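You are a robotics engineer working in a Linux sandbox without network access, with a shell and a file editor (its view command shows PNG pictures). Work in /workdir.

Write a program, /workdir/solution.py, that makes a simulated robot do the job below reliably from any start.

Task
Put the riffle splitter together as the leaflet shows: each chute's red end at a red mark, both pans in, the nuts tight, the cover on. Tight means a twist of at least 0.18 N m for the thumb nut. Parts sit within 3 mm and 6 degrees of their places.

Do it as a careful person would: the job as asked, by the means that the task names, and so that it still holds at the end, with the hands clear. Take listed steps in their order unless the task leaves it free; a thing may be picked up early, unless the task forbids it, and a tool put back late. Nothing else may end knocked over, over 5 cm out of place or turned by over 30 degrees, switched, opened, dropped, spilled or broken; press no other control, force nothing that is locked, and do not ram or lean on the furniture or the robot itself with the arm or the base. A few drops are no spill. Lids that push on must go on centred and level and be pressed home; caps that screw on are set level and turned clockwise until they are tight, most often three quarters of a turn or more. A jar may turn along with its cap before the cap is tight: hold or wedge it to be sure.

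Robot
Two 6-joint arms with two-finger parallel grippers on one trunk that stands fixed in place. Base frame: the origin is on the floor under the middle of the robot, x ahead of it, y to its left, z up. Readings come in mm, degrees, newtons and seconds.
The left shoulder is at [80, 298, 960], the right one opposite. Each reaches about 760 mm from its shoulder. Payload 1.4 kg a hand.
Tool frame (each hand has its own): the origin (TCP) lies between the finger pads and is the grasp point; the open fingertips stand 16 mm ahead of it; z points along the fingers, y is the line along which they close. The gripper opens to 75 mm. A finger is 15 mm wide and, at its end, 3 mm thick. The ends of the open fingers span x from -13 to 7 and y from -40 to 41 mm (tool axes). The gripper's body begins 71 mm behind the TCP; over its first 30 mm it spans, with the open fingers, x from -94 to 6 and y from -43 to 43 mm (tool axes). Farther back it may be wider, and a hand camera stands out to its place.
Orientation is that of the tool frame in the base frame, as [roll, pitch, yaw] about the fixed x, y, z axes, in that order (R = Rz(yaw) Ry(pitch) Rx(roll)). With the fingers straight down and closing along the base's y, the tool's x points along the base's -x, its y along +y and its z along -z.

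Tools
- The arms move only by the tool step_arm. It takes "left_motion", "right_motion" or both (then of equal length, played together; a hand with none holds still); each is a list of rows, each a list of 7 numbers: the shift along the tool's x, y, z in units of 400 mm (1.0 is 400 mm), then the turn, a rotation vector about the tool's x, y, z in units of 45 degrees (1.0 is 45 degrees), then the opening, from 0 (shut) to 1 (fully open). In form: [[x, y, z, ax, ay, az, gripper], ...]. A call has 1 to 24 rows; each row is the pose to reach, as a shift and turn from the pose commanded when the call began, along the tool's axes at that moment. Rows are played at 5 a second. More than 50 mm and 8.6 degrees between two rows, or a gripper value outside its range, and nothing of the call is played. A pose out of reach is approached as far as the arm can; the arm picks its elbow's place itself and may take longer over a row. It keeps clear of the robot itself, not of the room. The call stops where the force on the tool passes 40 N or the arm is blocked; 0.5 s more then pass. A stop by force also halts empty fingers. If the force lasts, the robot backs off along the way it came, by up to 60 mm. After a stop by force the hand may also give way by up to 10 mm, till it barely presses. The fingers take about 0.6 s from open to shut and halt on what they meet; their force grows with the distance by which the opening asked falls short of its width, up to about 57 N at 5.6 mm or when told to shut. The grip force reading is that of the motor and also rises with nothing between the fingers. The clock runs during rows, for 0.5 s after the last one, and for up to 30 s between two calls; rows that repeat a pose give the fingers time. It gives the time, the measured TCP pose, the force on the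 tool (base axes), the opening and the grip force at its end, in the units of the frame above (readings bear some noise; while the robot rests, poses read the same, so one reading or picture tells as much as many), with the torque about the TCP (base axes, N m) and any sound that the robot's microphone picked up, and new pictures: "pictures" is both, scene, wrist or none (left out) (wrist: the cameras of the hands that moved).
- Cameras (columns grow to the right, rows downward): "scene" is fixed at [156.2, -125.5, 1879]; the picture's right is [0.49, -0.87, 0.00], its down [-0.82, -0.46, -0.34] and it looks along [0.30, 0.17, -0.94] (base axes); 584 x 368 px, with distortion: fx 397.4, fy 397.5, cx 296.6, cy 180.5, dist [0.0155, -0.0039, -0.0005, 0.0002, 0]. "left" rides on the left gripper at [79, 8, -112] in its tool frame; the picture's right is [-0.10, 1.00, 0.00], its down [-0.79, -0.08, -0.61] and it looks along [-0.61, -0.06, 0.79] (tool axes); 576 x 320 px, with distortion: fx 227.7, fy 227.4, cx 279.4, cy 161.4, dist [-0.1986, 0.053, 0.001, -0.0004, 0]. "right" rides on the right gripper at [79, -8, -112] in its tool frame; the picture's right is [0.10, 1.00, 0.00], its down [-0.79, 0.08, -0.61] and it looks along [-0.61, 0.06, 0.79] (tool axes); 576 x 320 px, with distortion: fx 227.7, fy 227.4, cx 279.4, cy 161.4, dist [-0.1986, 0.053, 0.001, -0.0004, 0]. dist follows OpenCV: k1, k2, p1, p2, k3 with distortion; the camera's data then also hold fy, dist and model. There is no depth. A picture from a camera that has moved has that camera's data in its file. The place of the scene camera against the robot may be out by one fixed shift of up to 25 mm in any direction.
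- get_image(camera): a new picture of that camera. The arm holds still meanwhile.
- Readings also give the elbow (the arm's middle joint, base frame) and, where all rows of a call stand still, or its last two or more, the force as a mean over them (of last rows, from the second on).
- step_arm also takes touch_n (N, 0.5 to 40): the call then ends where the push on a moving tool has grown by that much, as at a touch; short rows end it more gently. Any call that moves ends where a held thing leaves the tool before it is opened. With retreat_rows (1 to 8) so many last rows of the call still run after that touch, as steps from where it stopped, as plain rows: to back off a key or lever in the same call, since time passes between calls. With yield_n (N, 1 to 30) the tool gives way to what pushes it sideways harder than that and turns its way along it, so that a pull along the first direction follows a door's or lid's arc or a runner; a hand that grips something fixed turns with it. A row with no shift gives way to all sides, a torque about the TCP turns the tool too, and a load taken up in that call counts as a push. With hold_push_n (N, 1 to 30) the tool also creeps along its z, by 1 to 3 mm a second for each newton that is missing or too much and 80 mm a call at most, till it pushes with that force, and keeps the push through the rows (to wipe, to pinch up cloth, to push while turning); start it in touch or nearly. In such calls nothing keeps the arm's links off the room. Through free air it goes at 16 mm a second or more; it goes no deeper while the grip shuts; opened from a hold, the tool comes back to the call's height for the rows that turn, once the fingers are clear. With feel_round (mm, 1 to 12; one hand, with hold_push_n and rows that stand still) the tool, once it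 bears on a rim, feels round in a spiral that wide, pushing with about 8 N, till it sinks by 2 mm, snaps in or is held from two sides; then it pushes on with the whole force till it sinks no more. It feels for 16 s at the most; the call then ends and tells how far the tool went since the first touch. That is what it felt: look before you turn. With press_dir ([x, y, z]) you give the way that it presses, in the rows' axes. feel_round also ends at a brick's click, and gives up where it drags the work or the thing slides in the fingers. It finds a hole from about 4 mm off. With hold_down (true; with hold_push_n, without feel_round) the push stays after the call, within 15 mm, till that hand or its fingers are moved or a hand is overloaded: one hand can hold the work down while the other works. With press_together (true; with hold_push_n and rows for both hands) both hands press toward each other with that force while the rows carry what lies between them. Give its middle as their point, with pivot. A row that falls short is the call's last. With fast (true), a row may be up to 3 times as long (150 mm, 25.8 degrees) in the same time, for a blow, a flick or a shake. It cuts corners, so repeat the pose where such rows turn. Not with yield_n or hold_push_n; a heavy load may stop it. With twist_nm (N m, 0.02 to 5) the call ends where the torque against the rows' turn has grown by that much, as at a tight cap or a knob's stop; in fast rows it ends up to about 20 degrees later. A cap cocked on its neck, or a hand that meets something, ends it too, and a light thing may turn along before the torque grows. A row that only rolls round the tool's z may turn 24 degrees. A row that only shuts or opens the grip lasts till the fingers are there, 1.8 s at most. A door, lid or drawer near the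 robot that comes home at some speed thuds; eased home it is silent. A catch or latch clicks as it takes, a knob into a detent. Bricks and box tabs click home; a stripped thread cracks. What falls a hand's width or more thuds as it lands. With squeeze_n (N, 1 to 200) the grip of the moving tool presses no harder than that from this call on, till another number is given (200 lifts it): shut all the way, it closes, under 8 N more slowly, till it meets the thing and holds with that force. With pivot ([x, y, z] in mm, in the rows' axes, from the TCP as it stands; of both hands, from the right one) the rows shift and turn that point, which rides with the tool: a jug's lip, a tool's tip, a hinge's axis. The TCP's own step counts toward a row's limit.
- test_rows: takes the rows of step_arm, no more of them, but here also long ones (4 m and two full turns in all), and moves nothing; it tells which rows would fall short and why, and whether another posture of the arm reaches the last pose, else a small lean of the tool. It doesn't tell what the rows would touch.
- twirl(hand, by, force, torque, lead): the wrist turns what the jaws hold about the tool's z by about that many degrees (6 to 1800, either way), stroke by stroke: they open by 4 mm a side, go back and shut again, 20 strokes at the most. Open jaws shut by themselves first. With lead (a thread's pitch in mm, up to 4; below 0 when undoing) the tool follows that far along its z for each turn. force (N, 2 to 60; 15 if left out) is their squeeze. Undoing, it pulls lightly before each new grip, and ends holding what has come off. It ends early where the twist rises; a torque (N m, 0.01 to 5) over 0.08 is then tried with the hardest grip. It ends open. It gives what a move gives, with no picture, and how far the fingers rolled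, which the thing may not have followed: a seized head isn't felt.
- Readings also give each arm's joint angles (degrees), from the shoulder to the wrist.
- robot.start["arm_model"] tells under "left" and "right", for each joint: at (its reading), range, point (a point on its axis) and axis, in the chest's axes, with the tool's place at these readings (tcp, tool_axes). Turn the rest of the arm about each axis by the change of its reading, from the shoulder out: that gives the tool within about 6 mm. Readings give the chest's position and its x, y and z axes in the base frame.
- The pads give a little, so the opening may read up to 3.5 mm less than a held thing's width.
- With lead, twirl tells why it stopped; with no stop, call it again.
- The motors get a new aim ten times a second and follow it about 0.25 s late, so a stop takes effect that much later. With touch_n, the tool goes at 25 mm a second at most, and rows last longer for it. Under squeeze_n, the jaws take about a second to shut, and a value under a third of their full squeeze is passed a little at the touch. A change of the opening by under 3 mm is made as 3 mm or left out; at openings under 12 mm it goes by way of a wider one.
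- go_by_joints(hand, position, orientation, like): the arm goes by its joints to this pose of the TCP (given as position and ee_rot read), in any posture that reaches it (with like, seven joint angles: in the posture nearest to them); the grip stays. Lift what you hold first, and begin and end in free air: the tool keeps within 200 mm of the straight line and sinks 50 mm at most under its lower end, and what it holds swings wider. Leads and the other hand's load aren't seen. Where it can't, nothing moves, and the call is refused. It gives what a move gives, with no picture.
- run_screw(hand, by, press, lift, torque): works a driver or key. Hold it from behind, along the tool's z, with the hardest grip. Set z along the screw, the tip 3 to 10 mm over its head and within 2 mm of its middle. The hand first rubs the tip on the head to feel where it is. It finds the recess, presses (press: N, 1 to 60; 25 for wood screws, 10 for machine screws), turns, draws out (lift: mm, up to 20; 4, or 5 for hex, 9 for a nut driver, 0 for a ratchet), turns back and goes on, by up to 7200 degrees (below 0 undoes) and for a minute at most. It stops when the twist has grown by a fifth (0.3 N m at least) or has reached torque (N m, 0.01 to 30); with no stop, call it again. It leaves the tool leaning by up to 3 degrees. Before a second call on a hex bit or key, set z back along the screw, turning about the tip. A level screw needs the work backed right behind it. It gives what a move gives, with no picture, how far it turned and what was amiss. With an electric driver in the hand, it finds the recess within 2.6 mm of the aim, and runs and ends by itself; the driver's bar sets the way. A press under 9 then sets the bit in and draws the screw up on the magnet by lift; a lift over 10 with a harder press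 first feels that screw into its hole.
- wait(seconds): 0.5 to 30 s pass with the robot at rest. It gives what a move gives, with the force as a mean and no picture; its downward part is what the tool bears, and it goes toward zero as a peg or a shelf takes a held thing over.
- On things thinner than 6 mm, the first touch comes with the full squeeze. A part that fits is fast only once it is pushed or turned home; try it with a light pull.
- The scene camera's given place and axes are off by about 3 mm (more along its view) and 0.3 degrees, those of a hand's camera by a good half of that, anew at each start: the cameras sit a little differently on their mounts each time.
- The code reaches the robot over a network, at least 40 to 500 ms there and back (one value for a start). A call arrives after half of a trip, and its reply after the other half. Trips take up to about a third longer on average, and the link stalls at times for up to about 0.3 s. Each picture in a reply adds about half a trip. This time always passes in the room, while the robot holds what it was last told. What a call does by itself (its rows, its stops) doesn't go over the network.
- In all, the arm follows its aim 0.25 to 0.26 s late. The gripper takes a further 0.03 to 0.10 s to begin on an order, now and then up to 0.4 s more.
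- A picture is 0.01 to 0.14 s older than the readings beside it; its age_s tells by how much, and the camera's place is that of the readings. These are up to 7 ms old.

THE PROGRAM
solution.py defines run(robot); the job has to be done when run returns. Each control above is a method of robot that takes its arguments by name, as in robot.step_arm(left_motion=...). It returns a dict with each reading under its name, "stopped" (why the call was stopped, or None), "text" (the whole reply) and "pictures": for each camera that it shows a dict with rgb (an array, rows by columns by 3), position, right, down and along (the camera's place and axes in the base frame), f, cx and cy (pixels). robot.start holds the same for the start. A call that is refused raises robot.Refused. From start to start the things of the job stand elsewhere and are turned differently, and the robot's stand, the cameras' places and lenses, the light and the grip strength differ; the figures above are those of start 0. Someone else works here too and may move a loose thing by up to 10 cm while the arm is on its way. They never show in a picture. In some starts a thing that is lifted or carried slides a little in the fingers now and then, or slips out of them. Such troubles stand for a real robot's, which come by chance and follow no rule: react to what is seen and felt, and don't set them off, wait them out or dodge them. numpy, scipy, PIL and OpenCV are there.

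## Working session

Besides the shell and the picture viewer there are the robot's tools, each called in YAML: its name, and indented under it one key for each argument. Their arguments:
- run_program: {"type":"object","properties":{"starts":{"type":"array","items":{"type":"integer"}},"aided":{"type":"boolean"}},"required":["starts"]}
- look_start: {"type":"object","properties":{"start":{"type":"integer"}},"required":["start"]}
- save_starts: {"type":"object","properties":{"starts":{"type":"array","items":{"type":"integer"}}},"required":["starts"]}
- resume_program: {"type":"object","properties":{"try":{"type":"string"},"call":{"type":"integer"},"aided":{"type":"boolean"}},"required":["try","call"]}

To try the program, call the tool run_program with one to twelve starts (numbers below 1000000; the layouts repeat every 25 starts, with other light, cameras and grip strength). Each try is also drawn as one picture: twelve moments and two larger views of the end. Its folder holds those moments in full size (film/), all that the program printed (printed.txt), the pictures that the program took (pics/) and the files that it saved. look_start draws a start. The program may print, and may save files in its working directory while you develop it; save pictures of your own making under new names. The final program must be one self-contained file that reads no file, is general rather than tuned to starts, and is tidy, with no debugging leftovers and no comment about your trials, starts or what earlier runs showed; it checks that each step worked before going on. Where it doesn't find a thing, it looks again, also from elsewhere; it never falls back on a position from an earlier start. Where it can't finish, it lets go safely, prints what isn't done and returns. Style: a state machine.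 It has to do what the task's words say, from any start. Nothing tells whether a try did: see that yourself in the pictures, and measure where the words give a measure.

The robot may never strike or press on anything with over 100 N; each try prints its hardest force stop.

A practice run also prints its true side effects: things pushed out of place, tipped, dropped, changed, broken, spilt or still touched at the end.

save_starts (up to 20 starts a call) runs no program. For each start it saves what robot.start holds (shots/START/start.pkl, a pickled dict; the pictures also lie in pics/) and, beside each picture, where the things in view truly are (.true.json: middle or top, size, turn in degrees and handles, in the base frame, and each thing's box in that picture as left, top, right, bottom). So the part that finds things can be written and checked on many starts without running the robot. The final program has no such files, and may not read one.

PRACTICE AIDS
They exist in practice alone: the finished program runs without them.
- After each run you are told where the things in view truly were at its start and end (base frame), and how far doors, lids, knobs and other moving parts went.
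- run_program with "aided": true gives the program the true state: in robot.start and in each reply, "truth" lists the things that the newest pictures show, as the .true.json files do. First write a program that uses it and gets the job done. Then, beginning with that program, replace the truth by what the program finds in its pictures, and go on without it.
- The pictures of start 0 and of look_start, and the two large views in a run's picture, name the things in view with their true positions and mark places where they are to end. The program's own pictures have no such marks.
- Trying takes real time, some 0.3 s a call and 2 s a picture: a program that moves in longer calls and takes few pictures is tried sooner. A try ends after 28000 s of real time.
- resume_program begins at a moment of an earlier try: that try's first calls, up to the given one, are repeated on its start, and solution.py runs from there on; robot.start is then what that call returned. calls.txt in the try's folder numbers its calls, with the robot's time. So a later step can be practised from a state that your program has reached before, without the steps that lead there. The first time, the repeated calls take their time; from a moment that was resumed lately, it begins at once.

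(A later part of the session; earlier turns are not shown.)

```bash
cd /workdir && cat src/d_kin.py src/e_view.py src/f_belief.py
```

```text
# ---------------------------------------------------------------- kinematics

LIMITS = np.array([[-148, 173], [-88, 118], [27, 175], [-88, 88], [2, 178], [-118, 118]], float)
UPPER_ARM, FOREARM, FOREARM_RISE, WRIST_DROP = 264.0, 245.0, 60.0, 74.0
WRIST_TO_TCP = np.array([44.0, 0, 166.3])
DOWN = np.diag([-1.0, 1, -1, 1])      # fingers down, camera toward the robot


def chain(sign, q):
    """Tool pose in the base frame, and each joint's axis and a point on it; sign is 1 left and -1 right."""
    angles = np.radians([-sign * q[0], q[1], q[2] - 90, q[3] - 90, sign * (q[4] - 90), sign * q[5]])
    links = ((60, 300 * sign, 960), (20, 0, 0), (0, 0, UPPER_ARM), (FOREARM, 0, FOREARM_RISE), (0, 0, -WRIST_DROP), (0, 0, 0))
    T, axes, points = np.eye(4), np.zeros((6, 3)), np.zeros((6, 3))
    for j, (axis, way) in enumerate(zip((2, 1, 1, 1, 0, 2), (-sign, 1, 1, 1, sign, sign))):
        T[:3, 3] += T[:3, :3] @ links[j]
        axes[j], points[j] = way * T[:3, axis], T[:3, 3]
        u, v, c, s = (axis + 1) % 3, (axis + 2) % 3, np.cos(angles[j]), np.sin(angles[j])
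        T[:3, u], T[:3, v] = c * T[:3, u] + s * T[:3, v], c * T[:3, v] - s * T[:3, u]
    return T @ DOWN @ shift(*WRIST_TO_TCP), axes, points


def joints_for(sign, T):
    """Joint angles for a tool pose in the base frame, or for a stack of them; NaN beyond the arm's length."""
    x, y, z = np.moveaxis(T[..., :3, 3] - T[..., :3, :3] @ WRIST_TO_TCP - [60, 300 * sign, 960], -1, 0)
    heading = np.arctan2(y, x)
    c, s, R = np.cos(heading)[..., None], np.sin(heading)[..., None], (T @ DOWN)[..., :3, :3]
    ahead, left = c * R[..., 0, :] + s * R[..., 1, :], c * R[..., 1, :] - s * R[..., 0, :]
    pitch, roll = np.arctan2(ahead[..., 2], R[..., 2, 2]), np.arctan2(left[..., 0], left[..., 1])
    side = np.arcsin(np.clip(-left[..., 2], -1, 1))
    out, up = np.hypot(x, y) - 20 + WRIST_DROP * np.sin(pitch), z + WRIST_DROP * np.cos(pitch)
    fore = np.hypot(FOREARM, FOREARM_RISE)
    cosine = (out ** 2 + up ** 2 - UPPER_ARM ** 2 - fore ** 2) / (2 * UPPER_ARM * fore)
    bend = np.arccos(np.where(np.abs(cosine) > 1, np.nan, cosine))
    shoulder = np.arctan2(out, up) - np.arctan2(fore * np.sin(bend), UPPER_ARM + fore * cosine)
    elbow = bend + np.arctan2(FOREARM_RISE, FOREARM)
    return np.degrees(np.stack([-sign * heading, shoulder, elbow, pitch + np.pi - shoulder - elbow,
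                                np.pi / 2 + sign * side, sign * roll], -1))


def joint_room(q):
    """Degrees left to the nearest joint limit; those to a straight elbow count a third."""
    return np.nan_to_num(np.minimum((q - LIMITS[:, 0]) / (1, 1, 3, 1, 1, 1), LIMITS[:, 1] - q).min(-1), nan=-99)


def twists(axes, points):
    """Columns (shift of the origin, turn) per degree about each axis."""
    return np.vstack([np.cross(points, axes).T * np.radians(1), axes.T])


def body_twists(T):
    """Twists of the shifts along, and turns about, a pose's own axes."""
    return np.hstack([np.vstack([T[:3, :3], np.zeros((3, 3))]), twists(T[:3, :3].T, np.tile(T[:3, 3], (3, 1)))])


# ---------------------------------------------------------------- pictures

GAMMA = 2.2
MIXES = np.array([[-1, 0, 1], [1, -1.3, .3], [-.8, -.2, 0], [.1, .45, .45]], np.float32)
BLUR_BIAS = np.array([.17, .65, -.48, 0])           # pixels by which blur moves each kind of edge outward
BLUENESS = np.array([0, 3, 2, 0, 1, 0])               # order of the materials in hue; 0 where it is not certain
COLOUR = np.array([NOTHING, BLUE, STEEL, STEEL, BENCH, RED])     # black and steel are both grey


class View:
    """A picture with its lens and colours; for a hand camera also which pixels the hand leaves free."""

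    def __init__(self, picture, mount=None, width=0.0):
        self.lens = np.array([[picture['f'], 0, picture['cx']], [0, picture.get('fy', picture['f']), picture['cy']],
                              [0, 0, 1]])
        self.dist = np.array(picture.get('dist', np.zeros(5)), float)
        rgb = picture['rgb'].astype(np.float32)
        self.size = rgb.shape[1::-1]
        if mount is None:
            hand = np.zeros(rgb.shape[:2], np.uint8)
            grey = np.median(rgb[rgb.min(2) > np.percentile(rgb.min(2), 75)], axis=0)
        else:
            fingers = self.covered(mount, finger_corners(width, 1)) | self.covered(mount, finger_corners(width, -1))
            hand = fingers | self.covered(mount, corners_of((-94, 6), (-43, 43), (-58, -100)))
            grey = rgb[cv2.erode(fingers, np.ones((11, 11), np.uint8)) > 0].mean(0)
        self.rgb = rgb = rgb * (grey.mean() / grey)
        self.free = cv2.distanceTransform(1 - hand, cv2.DIST_L2, 3)
        self.light = cv2.GaussianBlur(100 * (rgb / 100) ** GAMMA, (0, 0), 0.5)
        self.materials = self.classify()

    def classify(self):
        """The material that each pixel looks like; paper and walls pass for steel."""
        r, g, b = cv2.split(cv2.GaussianBlur(self.rgb, (0, 0), 0.7))
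        total = r + g + b + 15
        warm, red = (r - b) / total, (r - np.maximum(g, b)) / total
        brown = (warm > 0.1) & (red > 0.04) & (self.free > 3)
        bench_warm, bench_total = (np.median(a[brown]) if brown.any() else 0.0 for a in (warm, total))
        bench = (warm > 0.62 * bench_warm) & (red > 0.02) & (r - b > 0.42 * bench_warm * bench_total)
        tests = [self.free < 2.5, red > 0.2, warm < -0.13, bench, total < 0.7 * bench_total]
        return np.select(tests, [NOTHING, RED, BLUE, BENCH, BLACK], STEEL).astype(np.uint8)

    def covered(self, mount, corners):
        """The pixels behind a convex piece of the hand."""
        seen = apply(inv(mount), np.linspace(corners[:, None], corners[None], 6).reshape(-1, 3))
        pixels = self.project(seen[seen[:, 2] > 0.4 * np.linalg.norm(seen, axis=1)])
        return cv2.fillConvexPoly(np.zeros(self.size[::-1], np.uint8), cv2.convexHull(pixels.round().astype(np.int32)), 1)

    def project(self, points):
        xy = points[:, :2] / np.maximum(points[:, 2:], 1e-3)
        x, y = xy.T
        k1, k2, p1, p2, k3 = self.dist
        r = x * x + y * y
        bent = xy * (1 + r * (k1 + r * (k2 + r * k3)))[:, None]
        bent += np.c_[2 * p1 * x * y + p2 * (r + 2 * x * x), p1 * (r + 2 * y * y) + 2 * p2 * x * y]
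        return bent * np.diag(self.lens)[:2] + self.lens[:2, 2]

    def slopes(self, points):
        """Pixels per mm along the camera's axes."""
        return np.stack([(self.project(points + 0.1 * e) - self.project(points)) / 0.1 for e in np.eye(3)], -1)

    def rays(self, pixels):
        xy = cv2.undistortPointsIter(np.asarray(pixels, float).reshape(-1, 1, 2), self.lens, self.dist, None, None,
                                     (cv2.TERM_CRITERIA_COUNT, 20, 0)).reshape(-1, 2)
        return unit(np.c_[xy, np.ones(len(xy))])

    def sample(self, image, pixels):
        return cv2.remap(image, pixels.astype(np.float32), None, cv2.INTER_LINEAR, borderMode=cv2.BORDER_REPLICATE)

    def material_at(self, pixels):
        return cv2.remap(self.materials, pixels.astype(np.float32), None, cv2.INTER_NEAREST)

    def open_at(self, pixels):
        """Whether pixels lie in the picture and clear of the hand."""
        inside = ((pixels > 2) & (pixels < np.array(self.size) - 3)).all(-1)
        return inside & (self.sample(self.free, np.clip(pixels, -1, 1e4).reshape(len(pixels), -1, 2))
                         .reshape(inside.shape) > 2.5)

    def responses(self, pixels, normals, kinds, reach, masked):
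        """Offsets along the normals, and how much the picture looks like an edge of each kind there."""
        steps = np.arange(-reach - 3, reach + 3.1, 0.5)
        grid = pixels[:, None] + (steps + BLUR_BIAS[kinds, None])[..., None] * normals[:, None]
        along = normals[:, None, ::-1] * [1, -1]
        colours = sum(self.sample(self.light, grid + k * along) for k in (-2, -0.7, 0.7, 2)) / 4
        level = (gaussian_filter1d(colours.mean(-1), 4, axis=1) + 10) * 1.76
        signal = np.einsum('nsc,nc->ns', colours, MIXES[kinds])
        soft = gaussian_filter1d(signal, 0.8, axis=1)
        ridge = np.minimum(gaussian_filter1d(signal, 1.6, axis=1, order=2) * -12,
                           3 * (soft - np.maximum(np.roll(soft, 4, 1), np.roll(soft, -4, 1))))
        response = np.where(kinds[:, None] == RIDGE, ridge, gaussian_filter1d(signal, 1.4, axis=1, order=1) * -6) / level
        return steps, response * (self.open_at(grid) if masked else 1)

    def find_edges(self, pixels, normals, kinds, sigma, masked):
        """Offset along each normal, and strength, of the edge of that kind which is both strong and near."""
        steps, response = self.responses(pixels, normals, kinds, np.ceil(2.5 * sigma.max()), masked)
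        offsets, left, middle, right = steps[6:-6], response[:, 5:-7], response[:, 6:-6], response[:, 7:-5]
        score = np.where((middle >= left) & (middle > right), np.sqrt(middle.clip(0, 0.6)), 0)
        at = (score * np.exp(-0.5 * (offsets / sigma[:, None]) ** 2)).argmax(1)
        a, b, c, s = (v[np.arange(len(at)), at] for v in (left, middle, right, score))
        return offsets[at] + 0.25 * (a - c) / np.minimum(a - 2 * b + c, -1e-6) * (s > 0), b * (s > 0)
# ---------------------------------------------------------------- what is known, and how well
# One Kalman filter holds the bench's height, each arm's hidden errors and the pose of each part.
# Its coordinates are those of the base frame, but with z = 0 on the bench top.

BENCH_HEIGHT = 740.0                  # first guess
OFFSETS, DRIFT, MOUNT = slice(0, 6), slice(6, 12), slice(12, 18)
DRIFT_SIGMA = np.array([.2, .25, .3, .3, .3, .3])
BACKLASH = np.array([.15, .05, .05, .05, .11, .11])


class Limb:
    """The hidden errors of one arm and its camera."""

    def __init__(self, belief, sign, mount):
        self.belief, self.sign, self.given_mount = belief, sign, mount
        self.errors = np.zeros(18)
        self.index = belief.grow(spread(*[2.5] * 6, *DRIFT_SIGMA, 1.3, 1.3, 2.8, .2, .2, .2))
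        self.q, self.slack = np.zeros(6), np.zeros(6)
        belief.limbs.append(self)

    def read(self, q, heading):
        """Takes in new joint readings, reached in the directions of heading."""
        keep = np.exp(-np.linalg.norm(q - self.q) / 30)
        self.slack = np.clip(self.slack - heading * np.abs(q - self.q), -BACKLASH, BACKLASH)
        self.q = q
        self.errors[DRIFT] *= keep
        self.belief.loosen(self.index[DRIFT], spread(*DRIFT_SIGMA) * (1 - keep ** 2), keep)

    def hidden(self):
        """True joint angles less their readings."""
        return self.errors[OFFSETS] + self.errors[DRIFT] + self.slack

    def mount(self):
        return self.given_mount @ shift(*self.errors[MOUNT][:3]) @ turn(self.errors[MOUNT][3:])

    def where(self, q=None):
        return shift(z=-self.belief.height) @ chain(self.sign, (self.q if q is None else q) + self.hidden())[0]

    def joints(self, pose):
        """The readings at which the tool truly has this pose."""
        return joints_for(self.sign, shift(z=self.belief.height) @ pose) - self.hidden()

    def placed(self):
        """The tool's pose, and its twist for each entry of the state."""
        T, axes, points = chain(self.sign, self.q + self.hidden())
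        rates = np.zeros((6, len(self.belief.cov)))
        rates[2, 0] = -1
        rates[:, self.index[OFFSETS]] = rates[:, self.index[DRIFT]] = twists(axes, points - self.belief.height * EZ)
        return shift(z=-self.belief.height) @ T, rates

    def camera(self):
        T, rates = self.placed()
        T = T @ self.mount()
        rates[:, self.index[MOUNT]] = body_twists(T)
        return T, rates


def image_normals(view, local, points, tangents, outs):
    """Pixels of edge points, their outward normals in the picture, and how squarely each edge is seen."""
    seen = apply(local, points)
    pixels = view.project(seen)
    along = view.project(seen + tangents @ local[:3, :3].T) - pixels
    normals = unit(along[:, ::-1] * [1, -1])
    outward = np.sum((view.project(seen + outs @ local[:3, :3].T) - pixels) * normals, 1)
    return pixels, np.where(outward[:, None] < 0, -normals, normals), np.linalg.norm(along, axis=1) * seen[:, 2] / view.lens[0, 0]


class Part:
    """A part with its pose on its holder: the bench (None), a limb or another part."""
    masked = True

    def __init__(self, belief, kind, pose, cov, holder=None):
        self.belief, self.kind, self.shape = belief, kind, SHAPES.get(kind)
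        self.holder, self.pose = holder, pose
        self.index = belief.grow(cov) if cov is not None else None
        self.match = self.shown = 0
        self.seat = None

    def where(self):
        return self.holder.where() @ self.pose if self.holder else self.pose

    def placed(self):
        T, rates = self.holder.placed() if self.holder else (np.eye(4), np.zeros((6, len(self.belief.cov))))
        T = T @ self.pose
        if self.index is not None:
            rates[:, self.index] = body_twists(T)
        return T, rates

    def put(self, holder, where, cov):
        self.holder, self.pose = holder, inv(holder.where()) @ where if holder else where
        self.belief.loosen(self.index, cov, 0)

    def edges(self, view, camera):
        """The edge points that the camera sees: their places on the part, normals in the picture and kinds."""
        local = inv(camera) @ self.where()
        eye = inv(local)[:3, 3]
        points, tangents, outs, materials, kinds = self.shape.outline(eye, np.clip(np.linalg.norm(eye) / 40, 3, 9))
        pixels, normals, square = image_normals(view, local, points, tangents, outs)
        keep = (apply(local, points)[:, 2] > 30) & view.open_at(pixels) & (square > 0.2)
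        points, pixels, normals, materials, kinds = (a[keep] for a in (points, pixels, normals, materials, kinds))
        if not len(points):
            return points, normals, kinds
        seen = apply(local, points)
        rays = np.vstack([unit(seen), view.rays(pixels + 2.2 * normals), view.rays(pixels - 1.2 * normals)])
        depth, material = (a.reshape(3, -1) for a in self.belief.cast(camera, rays, self.belief.parts))
        far, border = np.linalg.norm(seen, axis=1), kinds < 0
        kinds = np.where(border, np.where(materials == BLACK, DARK, HUE), kinds)
        plain = (material[1] != materials) & (material[2] == materials) & ((kinds == DARK) | (BLUENESS[material[1]] > 0))
        keep = (depth[0] > far - 3) & (depth[1] > far - 12) & (plain | ~border)
        flip = (kinds == HUE) & (BLUENESS[materials] < BLUENESS[material[1]])
        return points[keep], np.where(flip[:, None], -normals, normals)[keep], kinds[keep]

    def support(self, view, camera):
        """For each colour that the part brings into the picture, the share of its pixels that do show it."""
        seen = apply(inv(camera) @ self.where(), self.shape.skin)
        pixels = view.project(seen[seen[:, 2] > 0.5 * np.linalg.norm(seen, axis=1)]).clip(0, view.size)
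        if len(pixels) < len(seen) / 3:
            return {}
        pixels = np.stack(np.meshgrid(*np.linspace(pixels.min(0), pixels.max(0), 44).T), -1)
        shown, area = view.material_at(pixels).ravel(), np.prod(pixels[1, 1] - pixels[0, 0])
        rays, others = view.rays(pixels), [part for part in self.belief.parts if part is not self]
        (behind, plain), (depth, own) = (self.belief.cast(camera, rays, parts) for parts in (others, [self]))
        counts = (depth < behind) & (shown != NOTHING) & (plain != NOTHING) & (COLOUR[own] != COLOUR[plain])
        chosen = {colour: counts & (COLOUR[own] == colour) for colour in (BLUE, STEEL, RED)}
        return {colour: float(np.mean(COLOUR[shown[these]] == colour)) for colour, these in chosen.items()
                if these.sum() * area > (14 if colour == RED else 60)}


class Fingers(Part):
    """The open fingers' outline, which tells how the camera sits on the hand."""
    masked = False

    def __init__(self, limb, width):
        super().__init__(limb.belief, 'fingers', np.eye(4), None, limb)
        lines = (((6, 2.9, 12), (6, 6.65, -9), 1), ((6, 9.2, -17), (6, 17.9, -38), 1), ((-15.2, 0, 8), (-36.6, 0, -25), -1))
        self.lines = np.array([[(point + width / 2 * EY) * flip, unit(np.subtract(b, a)) * flip, out * EY * flip]
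                               for a, b, out in lines for point in np.linspace(a, b, 9) for flip in (1, np.array([1, -1, 1]))])

    def edges(self, view, camera):
        normals = image_normals(view, inv(camera) @ self.where(), *self.lines.transpose(1, 0, 2))[1]
        return self.lines[:, 0], normals, np.full(len(normals), DARK)


class Belief:
    def __init__(self, height):
        self.height, self.cov = height, spread(20)
        self.limbs, self.parts, self.walls, self.unknown = [], [], [], []

    def grow(self, cov):
        old = len(self.cov)
        self.cov = block_diag(self.cov, cov)
        return np.arange(old, len(self.cov))

    def loosen(self, index, cov, keep=1.0):
        self.cov[index] *= keep
        self.cov[:, index] *= keep
        self.cov[np.ix_(index, index)] += cov

    def add(self, kind, pose, cov):
        self.parts.append(Part(self, kind, pose, cov))
        return self.parts[-1]

    def save(self):
        return (self.height, [limb.errors.copy() for limb in self.limbs], [(part, part.pose) for part in self.parts],
                self.cov.copy())

    def restore(self, saved, change=None):
        self.height, self.cov, self.parts = saved[0], saved[3].copy(), [part for part, _ in saved[2]]
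        change = np.zeros(len(self.cov)) if change is None else change
        self.height += change[0]
        for limb, errors in zip(self.limbs, saved[1]):
            limb.errors = errors + change[limb.index]
        for part, pose in saved[2]:
            part.pose = pose @ shift(*change[part.index[:3]]) @ turn(change[part.index[3:]])

    def cast(self, camera, rays, parts):
        """Depth and material along rays of the camera, with these parts on the bench."""
        down = -rays @ camera[2, :3]
        depth = np.where(down > 0.05, camera[2, 3] / np.maximum(down, 0.05) + 2, np.inf)
        material = np.where(down > 0.05, BENCH, NOTHING)
        for shape, pose in self.walls + [(part.shape, part.where()) for part in parts]:
            local = inv(camera) @ pose
            near = np.flatnonzero(np.linalg.norm(np.cross(rays, apply(local, shape.middle)), axis=1) < shape.radius)
            if len(near):
                d, m = shape.cast(inv(local)[:3, 3], rays[near] @ local[:3, :3])
                front = d < depth[near]
                depth[near[front]], material[near[front]] = d[front], m[front]
        return depth, material

    @staticmethod
    def rows(view, camera, part, points, normals):
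        """Where points of a part fall in the picture, and how their shifts along normals depend on the state."""
        pose, rates = part.placed()
        world = apply(pose, points)
        seen = apply(inv(camera[0]), world)
        pull = np.einsum('ni,nij->nj', normals, view.slopes(seen)) @ camera[0][:3, :3].T
        return view.project(seen), np.c_[pull, np.cross(world, pull) * np.radians(1)], rates - camera[1]

    def align(self, view, limb, frame):
        """Brings the frame's blue roughly onto the blue of a picture, from farther off than its edges would be found."""
        pixels = np.stack(np.meshgrid(*[np.arange(0., size, 4) for size in view.size]), -1)
        blue = cv2.copyMakeBorder(np.float32([0, 1, -1, -1, -1, 0])[view.material_at(pixels)], *[25] * 4, cv2.BORDER_CONSTANT)
        for _ in range(2):
            camera = limb.camera()
            drawn = self.cast(camera[0], view.rays(pixels), [frame])[1].reshape(pixels.shape[:2]) == BLUE
            scores = cv2.matchTemplate(blue, drawn.astype(np.float32), cv2.TM_CCORR)
            miss = 4.0 * (np.array(cv2.minMaxLoc(scores)[3]) - 25)
            _, rows, rates = self.rows(view, camera, frame, np.tile([-30, 0, 20], (2, 1)), np.eye(2))
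            rows = rows @ rates
            gain = self.cov @ rows.T @ np.linalg.inv(rows @ self.cov @ rows.T + spread(2, 2))
            self.restore(self.save(), gain @ miss)

    def leap(self, view, limb, parts):
        """Tries a grid of the three changes of state that move the picture most; gives the best and the doubt left."""
        camera, rates, fits = limb.camera(), [], []
        for part in parts:
            points, normals, kinds = part.edges(view, camera[0])
            if len(points) >= 4:
                pixels, rows, twist = self.rows(view, camera, part, points, normals)
                rates.append(rows @ twist)
                fits.append(view.responses(pixels, normals, kinds, 22, part.masked)[1])
        if sum(map(len, rates)) < 12:
            return np.zeros(len(self.cov)), self.cov
        rates, fits = np.vstack(rates), gaussian_filter1d(np.sqrt(np.vstack(fits).clip(0, 0.4)), 1.5, axis=1)
        power, patterns = (a[..., -3:] for a in np.linalg.eigh(rates @ self.cov @ rates.T))
        ways = self.cov @ rates.T @ patterns / np.sqrt(power)
        moves = rates @ ways
        counts = np.clip(np.percentile(np.abs(moves), 85, axis=0) * 3.6, 1, 14).astype(int)
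        grid = corners_of(*[np.linspace(-4, 4, 2 * count + 1) for count in counts])
        at = (2 * grid @ moves.T + fits.shape[1] / 2).astype(int).clip(0, fits.shape[1] - 1)
        scores = fits[np.arange(len(fits)), at].sum(1) - 0.05 * np.sqrt(len(fits)) * np.sum(grid ** 2, axis=1)
        return ways @ grid[scores.argmax()], self.cov - ways * (1 - (0.9 / counts) ** 2) @ ways.T

    def observe(self, view, limb, parts, rounds=4):
        """Fits the state to the edges of these parts in one picture; each part notes how well it matched."""
        saved, prior = self.save(), self.cov.copy()
        change, rough = self.leap(view, limb, parts)
        self.restore(saved, change)
        cov = rough
        for step in range(rounds):
            found, camera = [], limb.camera()
            for part in parts:
                points, normals, kinds = part.edges(view, camera[0])
                part.shown, part.match = len(points), 0.0
                if len(points) < 4:
                    continue
                pixels, rows, rates = self.rows(view, camera, part, points, normals)
                wide, tight = (np.sqrt(np.sum(rows @ (rates @ c @ rates.T) * rows, 1).clip(0)) for c in (rough, cov))
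                sigma = np.maximum(np.minimum(wide, 14) * 0.5 ** step, 2 * tight.clip(0.5, 7))
                offset, strength = view.find_edges(pixels, normals, kinds, sigma, part.masked)
                weight = np.clip(strength / 0.25, 0, 1) ** 2 * (strength > 0.06)
                part.match = float(np.mean((strength > 0.08) & (np.abs(offset) < 1.5)))
                found.append((part, points, normals, pixels + offset[:, None] * normals, weight, sigma))
            for _ in range(3):
                info, drive, camera = np.zeros_like(prior), np.zeros(len(prior)), limb.camera()
                for part, points, normals, goals, weight, sigma in found:
                    pixels, rows, rates = self.rows(view, camera, part, points, normals)
                    miss = np.sum((goals - pixels) * normals, 1)
                    w = weight / (1 + (miss / (0.8 * sigma)) ** 2) ** 2 / (1.0 + (0.5 * sigma) ** 2)
                    info += rates.T @ (rows.T * w @ rows) @ rates
                    drive += rates.T @ (rows.T @ (w * miss))
                cov = np.linalg.solve(np.eye(len(prior)) + prior @ info, prior)
                change = cov @ (drive + info @ change)
                self.restore(saved, change)
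        self.cov = (cov + cov.T) / 2
        return found
```

```bash
cd /workdir && cat src/f_find.py src/g_grips.py src/j_eyes.py
```

```text
# ---------------------------------------------------------------- finding things
# Pictures are laid onto a grid on the bench top. A part shows there by the outline of its top.

CELL, CORNER, CELLS = 2.0, np.array([100.0, -850.0]), (425, 850)
GROUND = np.c_[np.indices(CELLS).reshape(2, -1).T * CELL + CORNER, np.zeros(np.prod(CELLS))]
ON_BENCH = spread(2.5, 2.5, .1, .1, .1, 3)
GREY_SHARE = dict(chute=0.33, nut=0.68, pan=0.88, hopper=0.85, cover=0.92)     # of a part's pixels, at the least
RED_SHARE = 0.42

# A way to rest: the part's pose under the middle of its top, that top's outline and height, the materials
# that may show at the point anchor of the top, and the turns to try. Points in a plane are complex numbers.
Rest = namedtuple('Rest', 'pose outline height materials anchor yaws')


def oblong(x, y):
    """Points on a rectangle, and the doubled angles of their normals."""
    t, u = (np.linspace(-0.85, 0.85, int(np.clip(size / 4, 2, 8))) for size in (x, y))
    return np.r_[t * x + 1j * y, t * x - 1j * y, 1j * u * y + x, 1j * u * y - x], np.repeat([-1, 1], [2 * len(t), 2 * len(u)])


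def circle(radius):
    ring = np.exp(2j * np.pi * np.arange(16) / 16)
    return radius * ring, ring ** 2


def lying(kind, turned, step=5):
    """The rest of a box-like part that has been turned over."""
    corners = apply(turned, [SHAPES[kind].low, SHAPES[kind].high])
    x, y, z = np.abs(corners[1] - corners[0]) / 2
    return Rest(shift(*(z * EZ - corners.mean(0))) @ turned, oblong(x, y), 2 * z, (STEEL, BLACK), 0, np.arange(0, 360, step))


HALF_TURN = np.arange(-90, 90, 2.5)
UPRIGHT = dict(chute=Rest(np.eye(4), oblong(25.5, 6.5), 50, (RED,), 22, np.arange(0, 360, 5)),
               pan=Rest(np.eye(4), oblong(29, 86.4), 42, (STEEL, BLACK), 0, HALF_TURN),
               hopper=Rest(np.eye(4), oblong(45, 93), 46, (STEEL, BLACK), 45, np.arange(0, 360, 2.5)),
               cover=Rest(np.eye(4), oblong(47, 95), 9.5, (STEEL, BLACK), 0, HALF_TURN),
               nut=Rest(np.eye(4), circle(13), 14, (BLACK,), 0, [0]))
TOPPLED = dict(chute=[lying('chute', turned) for turned in (rx(90), rx(-90), ry(90), ry(-90))],
               pan=[lying('pan', turned, 2.5) for turned in (ry(90), rx(180))], hopper=[], cover=[], nut=[])


class Overview:
    """A picture as seen from straight above: the material in each cell, and the direction of its edges."""

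    def __init__(self, view, camera):
        self.eye = camera[:3, 3]
        seen = apply(inv(camera), GROUND)
        far = np.linalg.norm(seen, axis=1)
        pixels = view.project(seen).clip(-9, 1e4).reshape(*CELLS, 2)
        steep = (seen[:, 2] > 0.5 * far) & (self.eye[2] > 0.42 * far)
        self.materials = view.material_at(pixels) * (steep.reshape(CELLS) & view.open_at(pixels))
        colours = np.log(view.sample(cv2.GaussianBlur(view.rgb, (0, 0), 0.6), pixels) + 8)
        slope = sum(way * cv2.Sobel(colours, -1, *order, scale=1 / 8) for way, order in ((1, (0, 1)), (1j, (1, 0))))
        field = np.mean(slope * slope, axis=2) * (self.materials != NOTHING)
        field /= np.abs(field) + 0.03 ** 2
        self.field = cv2.GaussianBlur(field.real, (0, 0), 0.7) + 1j * cv2.GaussianBlur(field.imag, (0, 0), 0.7)

    def outlines(self, rest, cells, level):
        """Poses of a part that has its anchor in one of these cells, best outline first, each with its score."""
        scale = self.eye[2] / (self.eye[2] - rest.height - level)
        points, normals = rest.outline
        scores = []
        for spin in np.exp(1j * np.radians(rest.yaws)):
            offsets = (points - rest.anchor) * spin * scale / CELL
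            offsets = (offsets.real.round() * CELLS[1] + offsets.imag.round()).astype(int)
            found = self.field.take(cells[:, None] + offsets, mode='clip') * np.conj(normals * spin ** 2).astype(np.complex64)
            scores.append((found.real - 0.5 * np.abs(found.imag)).clip(-0.1).mean(1))
        scores, places = np.array(scores), self.eye[:2] + (GROUND[cells, :2] - self.eye[:2]) / scale
        while scores.size and scores.max() > (0.3 if len(rest.yaws) > 1 else 0.42):
            i, j = np.unravel_index(scores.argmax(), scores.shape)
            yield scores[i, j], flat(*places[j], level, rest.yaws[i]) @ shift(-rest.anchor) @ rest.pose
            scores[np.ix_(np.abs(wrap(np.array(rest.yaws) - rest.yaws[i])) < 12, np.linalg.norm(places - places[j], axis=1) < 12)] = 0


def largest_patch(mask, closing):
    """Centre, half sizes and turn of the rectangle round the largest patch of cells; the turn is within 45 degrees."""
    mask = cv2.morphologyEx(mask.astype(np.uint8), cv2.MORPH_OPEN, np.ones((3, 3)))
    count, labels, stats, _ = cv2.connectedComponentsWithStats(cv2.morphologyEx(mask, cv2.MORPH_CLOSE, np.ones((closing, closing))))
    if count < 2:
        return None
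    points = GROUND[labels.ravel() == 1 + stats[1:, cv2.CC_STAT_AREA].argmax(), :2]
    centre, size, angle = cv2.minAreaRect(points.astype(np.float32))
    yaw = wrap(angle, 90)
    return flat(*centre, 0, yaw), np.array(size if abs(wrap(angle - yaw, 180)) < 45 else size[::-1]) / 2


class Bench:
    """The bench top as far as it has been seen; walls are taken to stand behind it and at its right end."""

    def __init__(self):
        self.seen, self.bare = np.zeros(CELLS), np.zeros(CELLS)
        self.pose, self.half = np.eye(4), np.zeros(2)

    def add(self, overview):
        self.seen += overview.materials != NOTHING
        self.bare += overview.materials == BENCH
        self.pose, self.half = largest_patch(self.bare > 0.4 * self.seen, 9) or (self.pose, self.half)

    def inside(self, points):
        """How far each point lies from the nearest edge."""
        return (self.half - np.abs(apply(inv(self.pose), points)[..., :2])).min(-1)

    def walls(self):
        s, (x, y) = Shape(5000), self.half
        s.box((x, x + 200), (-y - 200, y + 900), (0, 900), NOTHING, False)
        s.box((-x - 900, x), (-y - 200, -y), (0, 900), NOTHING, False)
        return s, self.pose

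    def leaflet(self, frame):
        """The leaflet, whose foot hides the bench behind the frame."""
        xs, ys = np.linspace(5, 100, 14), np.linspace(-200, 200, 28)
        outside, inside = (np.vstack([corners_of(-k * np.array([3, 9]), ys, (0,)),
                                      corners_of(xs, np.outer((1, -1), 211 + k * np.array([3, 9])).ravel(), (0,))]) for k in (1, -1))
        points, signs = np.vstack([outside, inside]), np.repeat([1, -1], len(inside))
        places = apply(frame, corners_of(np.arange(100, 260, 2), np.arange(-150, 150, 4), (0,)))
        best = []
        for yaw in yaw_of(self.pose) + np.arange(-9, 9.1, 1.5):
            cells = (((places[:, None] + apply(rz(yaw), points))[..., :2] - CORNER) / CELL).round().astype(int)
            scores = (self.bare > 0).take(cells @ (CELLS[1], 1), mode='clip') @ signs
            best.append((scores.max(), *places[scores.argmax()], yaw))
        return SHAPES['leaflet'], flat(*max(best)[1:])


def backing(part, view, camera):
    """For each colour of a part that is in view, its support as a multiple of what is convincing."""
    return {colour: share / (RED_SHARE if colour == RED else GREY_SHARE[part.kind])
            for colour, share in part.support(view, camera).items()}


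def convincing(part, view, camera, least):
    shares = backing(part, view, camera)
    return bool(shares) and min(shares.values()) > least and (RED in shares or part.kind != 'chute')


def guesses(belief, bench, camera, overview, rest, level):
    """Scored poses for a part that rests in this way on something level, where nothing known accounts for the picture."""
    lattice = np.zeros(CELLS, bool)
    step = len(rest.materials)
    lattice[::step, ::step] = True
    fitting = np.isin(overview.materials, rest.materials)
    hidden = (overview.materials == NOTHING) & (cv2.dilate(fitting.astype(np.uint8), np.ones((31, 31))) > 0)
    cells = np.flatnonzero(lattice & (fitting | hidden & (np.abs(rest.outline[0]).max() > 60)))
    scale = 1 - (rest.height + level) / overview.eye[2]
    cells = cells[bench.inside(overview.eye + (GROUND[cells] - overview.eye) * scale) > -10]
    expected = belief.cast(camera, unit(apply(inv(camera), GROUND[cells])), belief.parts)[1]
    return overview.outlines(rest, cells[~np.isin(expected, rest.materials)], level)


def detect(belief, bench, view, limb, overview, kind, rests, level=0.0):
    """Adds the parts of a kind that the picture shows and that are not yet known; returns them."""
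    camera, added = limb.camera()[0], []
    options = [(*guess, rest) for rest in rests
               for guess in islice(guesses(belief, bench, camera, overview, rest, level), 6 * COUNTS[kind] + 4)]
    for score, pose, rest in sorted(options, key=lambda option: -option[0]):
        others = belief.walls[1:] + [(part.shape, part.where()) for part in belief.parts]
        if sum(part.kind == kind for part in belief.parts) == COUNTS[kind]:
            break
        if (clearance([(SHAPES[kind], shift(z=1) @ pose)], others, 0) < -3
                or not convincing(Part(belief, kind, pose, None), view, camera, 0.6)):
            continue
        saved = belief.save()
        part = belief.add(kind, pose, about(inv(rest.pose), ON_BENCH))
        belief.observe(view, limb, [part])
        note('try', kind, round(score, 2), pose[:2, 3].round(), part.shown, round(part.match, 2), np.array(list(part.support(view, limb.camera()[0]).values())))  # DEV
        if part.shown >= 10 and part.match > 0.4 and score + part.match > 0.9 and convincing(part, view, limb.camera()[0], 1):
            added.append(part)
        else:
            belief.restore(saved)
    return added
# ---------------------------------------------------------------- ways to hold each part
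# A grip is the tool's pose on the part, the width between the pads, the opening to come with, a cost,
# and whether it will do for fitting the part or only for moving it about the bench.

Grip = namedtuple('Grip', 'pose width opening cost fitting')
FINGERTIP = 16.0


def hold(tip, yaw, lean, roll=0.0):
    """Tool pose with the middle of the fingertips at tip; a lean points the fingers away from the camera."""
    return shift(*tip) @ rz(yaw) @ rx(roll) @ ry(-lean) @ DOWN @ shift(z=-FINGERTIP)


def both_ways(grips):
    return grips + [grip._replace(pose=rz(180) @ grip.pose) for grip in grips]


def chute_grips():
    leans = (-55, -45, -30, -15, 0, 10, 20, 30, 38, 45, 55)
    faces = [Grip(hold((x, 0, 36 + abs(lean) / 8), 0, lean), 14.5, opening, abs(lean - 10) / 30 + abs(x) / 15 + (opening < 30) / 2, True)
             for lean in leans for x in (0, -12) for opening in (34, 26)]
    ends = [Grip(hold((0, 0, 36 + abs(lean) / 8), 90, lean), 52, 68, 1 + abs(lean) / 30, False) for lean in leans]
    return both_ways(faces + ends)


def pan_grips():
    leans = (0, 8, 15, 22, 30, 38, 45, 52)
    ends = [Grip(hold((x, y, 24), 0, lean), 2, 22, lean / 60 + abs(x) / 30, True)
            for lean in leans for x in (-12, 0, 12, 20) for y in (86.2, -86.2)]
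    sides = [Grip(hold((x, y, 24), 90, lean, np.sign(x) * 3.4), 2, 22, 0.5 + lean / 60 + abs(y) / 100, False)
             for lean in leans for x in (27.7, -27.7) for y in (-60, -30, 0, 30, 60)]
    return both_ways(ends + sides)


def hopper_grips():
    return both_ways([Grip(hold((x, y, 24), 0, lean), 2, 22, abs(lean - 10) / 40 + abs(x) / 30, True)
                      for lean in (0, 10, 18, 26, 34) for x in (0, -12) for y in (93.1, -93.1)])


def round_hold(low, yaw, lean):
    """Tool pose on an upright knob, with the fingertips down to the height low."""
    return rz(yaw) @ hold((lean / 10, 0, low + lean / 8), 0, lean)


def round_grips(low, width):
    return [Grip(round_hold(low, yaw, lean), width, width + 18, abs(lean - 10) / 40, True)
            for lean in (0, 10, 20, 28, 35, 41, 46, 50) for yaw in range(0, 360, 15)]


def nut_grips():
    """Besides the plain ones, grips that fetch a nut from the end of the reach or from beside something."""
    return round_grips(4, 26) + [Grip(hold((1, 0, 3.5 + lean / 8 + abs(roll) / 4), yaw, lean, roll), 26, 38, 2 + abs(roll) / 8, False)
                                 for lean in (36, 42, 46, 48, 50) for yaw in range(-30, 31, 5) for roll in (-20, -10, 0, 10, 20)]


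GRIPS = dict(chute=chute_grips(), pan=pan_grips(), hopper=hopper_grips(), nut=nut_grips(), cover=round_grips(18, 25))


# ---------------------------------------------------------------- looking about

SAME = np.eye(4)
RESTING = spread(.5, .5, .05, .05, .05, .5)
FRAME_VIEWS = (((-126, 90, 175), -15, 8), ((-82, 114, 150), -45, 16), ((-118, -10, 130), 0, 16))     # aim, yaw, lean
SIDE_VIEWS = (((-130, 240), 0, 0), ((170, 330), 0, 24), ((-60, 390), 15, 0), ((30, 420), 30, 8), ((90, 220), -30, 16),
              ((-130, 400), 0, 0), ((-120, 60), -30, 0), ((200, 430), 15, 32), ((100, 60), -30, 24))


def slab(height):
    s = Shape(5000)
    s.box((0, 1200), (-1000, 1000), (-1, height), NOTHING, False)
    return s, SAME


class Eyes:
    """Keeps the belief in step with what the cameras show."""

    def __init__(self, robot):
        self.robot, self.belief, self.bench = robot, Belief(BENCH_HEIGHT), Bench()
        self.arms = [Arm(robot, self.belief, side) for side in ('left', 'right')]
        self.frame, self.label_votes = None, 0.0

    def parts(self, kind):
        return [part for part in self.belief.parts if part.kind == kind]

    def missing(self):
        return [kind for kind, count in COUNTS.items() if len(self.parts(kind)) < count]

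    def use(self, arm):
        """Clears the way for this arm."""
        for other in self.arms:
            if other is not arm:
                other.park()

    def wary(self, unknown):
        """While things are unknown the hands keep well above the bench."""
        self.belief.unknown = [slab(60)] * unknown

    def chart(self, arm, view):
        self.bench.add(Overview(view, arm.camera()[0]))
        self.belief.walls = [self.bench.walls(), self.bench.leaflet(self.frame.pose)]

    def look(self, arm):
        view = arm.view()
        found = self.belief.observe(view, arm, self.belief.parts)
        snap(self.belief, view, arm, found, sys._getframe(1).f_code.co_name)  # DEV
        return view

    def look_at(self, arm, point, yaw, lean, distance):
        arm.travel(arm.viewpoint(point, yaw, lean, distance), 0, look=True)
        return self.look(arm)

    def review(self, arm, view, toppled=False):
        """Looks for the missing parts in a picture, and anew for those that it does not bear out."""
        camera, doubtful = arm.camera()[0], {}
        for part in [part for part in self.belief.parts if part.holder is None and part.kind in COUNTS]:
            shares = np.minimum(list(backing(part, view, camera).values()), 1)
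            near = np.linalg.norm(part.pose[:3, 3] - camera[:3, 3]) < 400
            if len(shares) and (near or shares.max() < 0.5) and (shares.min() < 1 or part.match < 0.3 < part.shown / 60):
                doubtful[part] = shares.mean()
        self.belief.parts = [part for part in self.belief.parts if part not in doubtful]
        overview = Overview(view, camera) if self.missing() else None
        for rests in ({kind: [rest] for kind, rest in UPRIGHT.items()}, TOPPLED)[:1 + toppled]:
            for kind in self.missing():
                for part in detect(self.belief, self.bench, view, arm, overview, kind, rests[kind]):
                    note('found', kind, part.pose[:3, 3].round(), round(yaw_of(part.pose)), round(tilt_of(part.pose)))  # DEV
                    self.belief.loosen(part.index, RESTING)
        for part, share in doubtful.items():
            note('doubt', part.kind, part.pose[:2, 3], part.shown, part.match, share)  # DEV
            twin = next((new for new in self.parts(part.kind) if np.abs(gap(part.pose, new.where())).max() < 5), None)
            others = [(other.shape, other.where()) for other in self.belief.parts]
            if twin:
                self.belief.parts[self.belief.parts.index(twin)] = part
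                part.pose, part.index, part.match = twin.pose, twin.index, twin.match
            elif share > 0.55 and part.kind in self.missing() and clearance([(part.shape, shift(z=3) @ part.pose)], others, 0) > -3:
                self.belief.parts.append(part)
            else:  # DEV
                note('GONE')  # DEV

    def spot_frame(self):
        """Finds the frame's blue plate roughly, from above or else from a hand."""
        for camera in ('scene', 'scene', 'left', 'right'):
            picture = self.robot.get_image(camera=camera)['pictures'][camera]
            arm = next((arm for arm in self.arms if arm.side == camera), None)
            view = View(picture, arm.mount(), arm.width) if arm else View(picture)
            patch = largest_patch(Overview(view, shift(z=-self.belief.height - PLATE_TOP) @ camera_pose(picture)).materials == BLUE, 7)
            if patch and np.all(np.abs(patch[1] - (100, 150)) < (30, 45)):
                return self.belief.add('frame', patch[0], spread(20, 20, .05, .05, .05, 3))
            self.use(None)
        raise Trouble('the frame is not to be seen')

    def fix_frame(self, arm):
        """Looks at the frame from three sides, which also tells the arm's hidden errors."""
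        self.use(arm)
        for aim, yaw, lean in FRAME_VIEWS:
            arm.travel(arm.viewpoint(self.frame.pose[:3, 3] + np.multiply(aim, (1, arm.sign, 1)), yaw * arm.sign, lean, 40), 0, look=True)
            view, saved = arm.view(), self.belief.save()
            self.belief.align(view, arm, self.frame)
            found = self.belief.observe(view, arm, self.belief.parts, 8)
            snap(self.belief, view, arm, found, 'fix')  # DEV
            if self.frame.match < 0.5:
                self.belief.restore(saved)
                continue
            if arm is self.arms[1]:
                self.chart(arm, view)
            label = view.project(apply(inv(arm.camera()[0]) @ self.frame.pose, corners_of((-80, -72, -64), (104, 112, 120), (PLATE_TOP,))))
            self.label_votes += np.float32([0, -1, 1, 0, 0, 0])[view.material_at(label[None])].sum()
            arm.fixed = True
        if not arm.fixed:
            raise Trouble('the %s camera does not make out the frame' % arm.side)

    def sweep(self, arm, views, least=0, toppled=False):
        """Looks over an arm's side of the bench, at least from so many places, until nothing is missing."""
        for count, (aim, yaw, lean) in enumerate(views):
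            if count >= least and not self.missing():
                break
            self.use(arm)
            view = self.look_at(arm, self.frame.pose[:3, 3] + (aim[0], aim[1] * arm.sign, 0), yaw * arm.sign, lean, 150)
            if least:
                self.chart(arm, view)
            self.review(arm, view, toppled)

    def survey(self):
        self.wary(True)
        for arm in self.arms:
            if not arm.fixed and arm.width > 70:
                self.belief.observe(arm.view(), arm, [Fingers(arm, arm.width)])
        self.frame = self.frame or self.spot_frame()
        for arm in self.arms:
            self.fix_frame(arm)
        for arm in self.arms[::-1]:
            self.sweep(arm, SIDE_VIEWS[:3], 3)
        self.wary(False)
```

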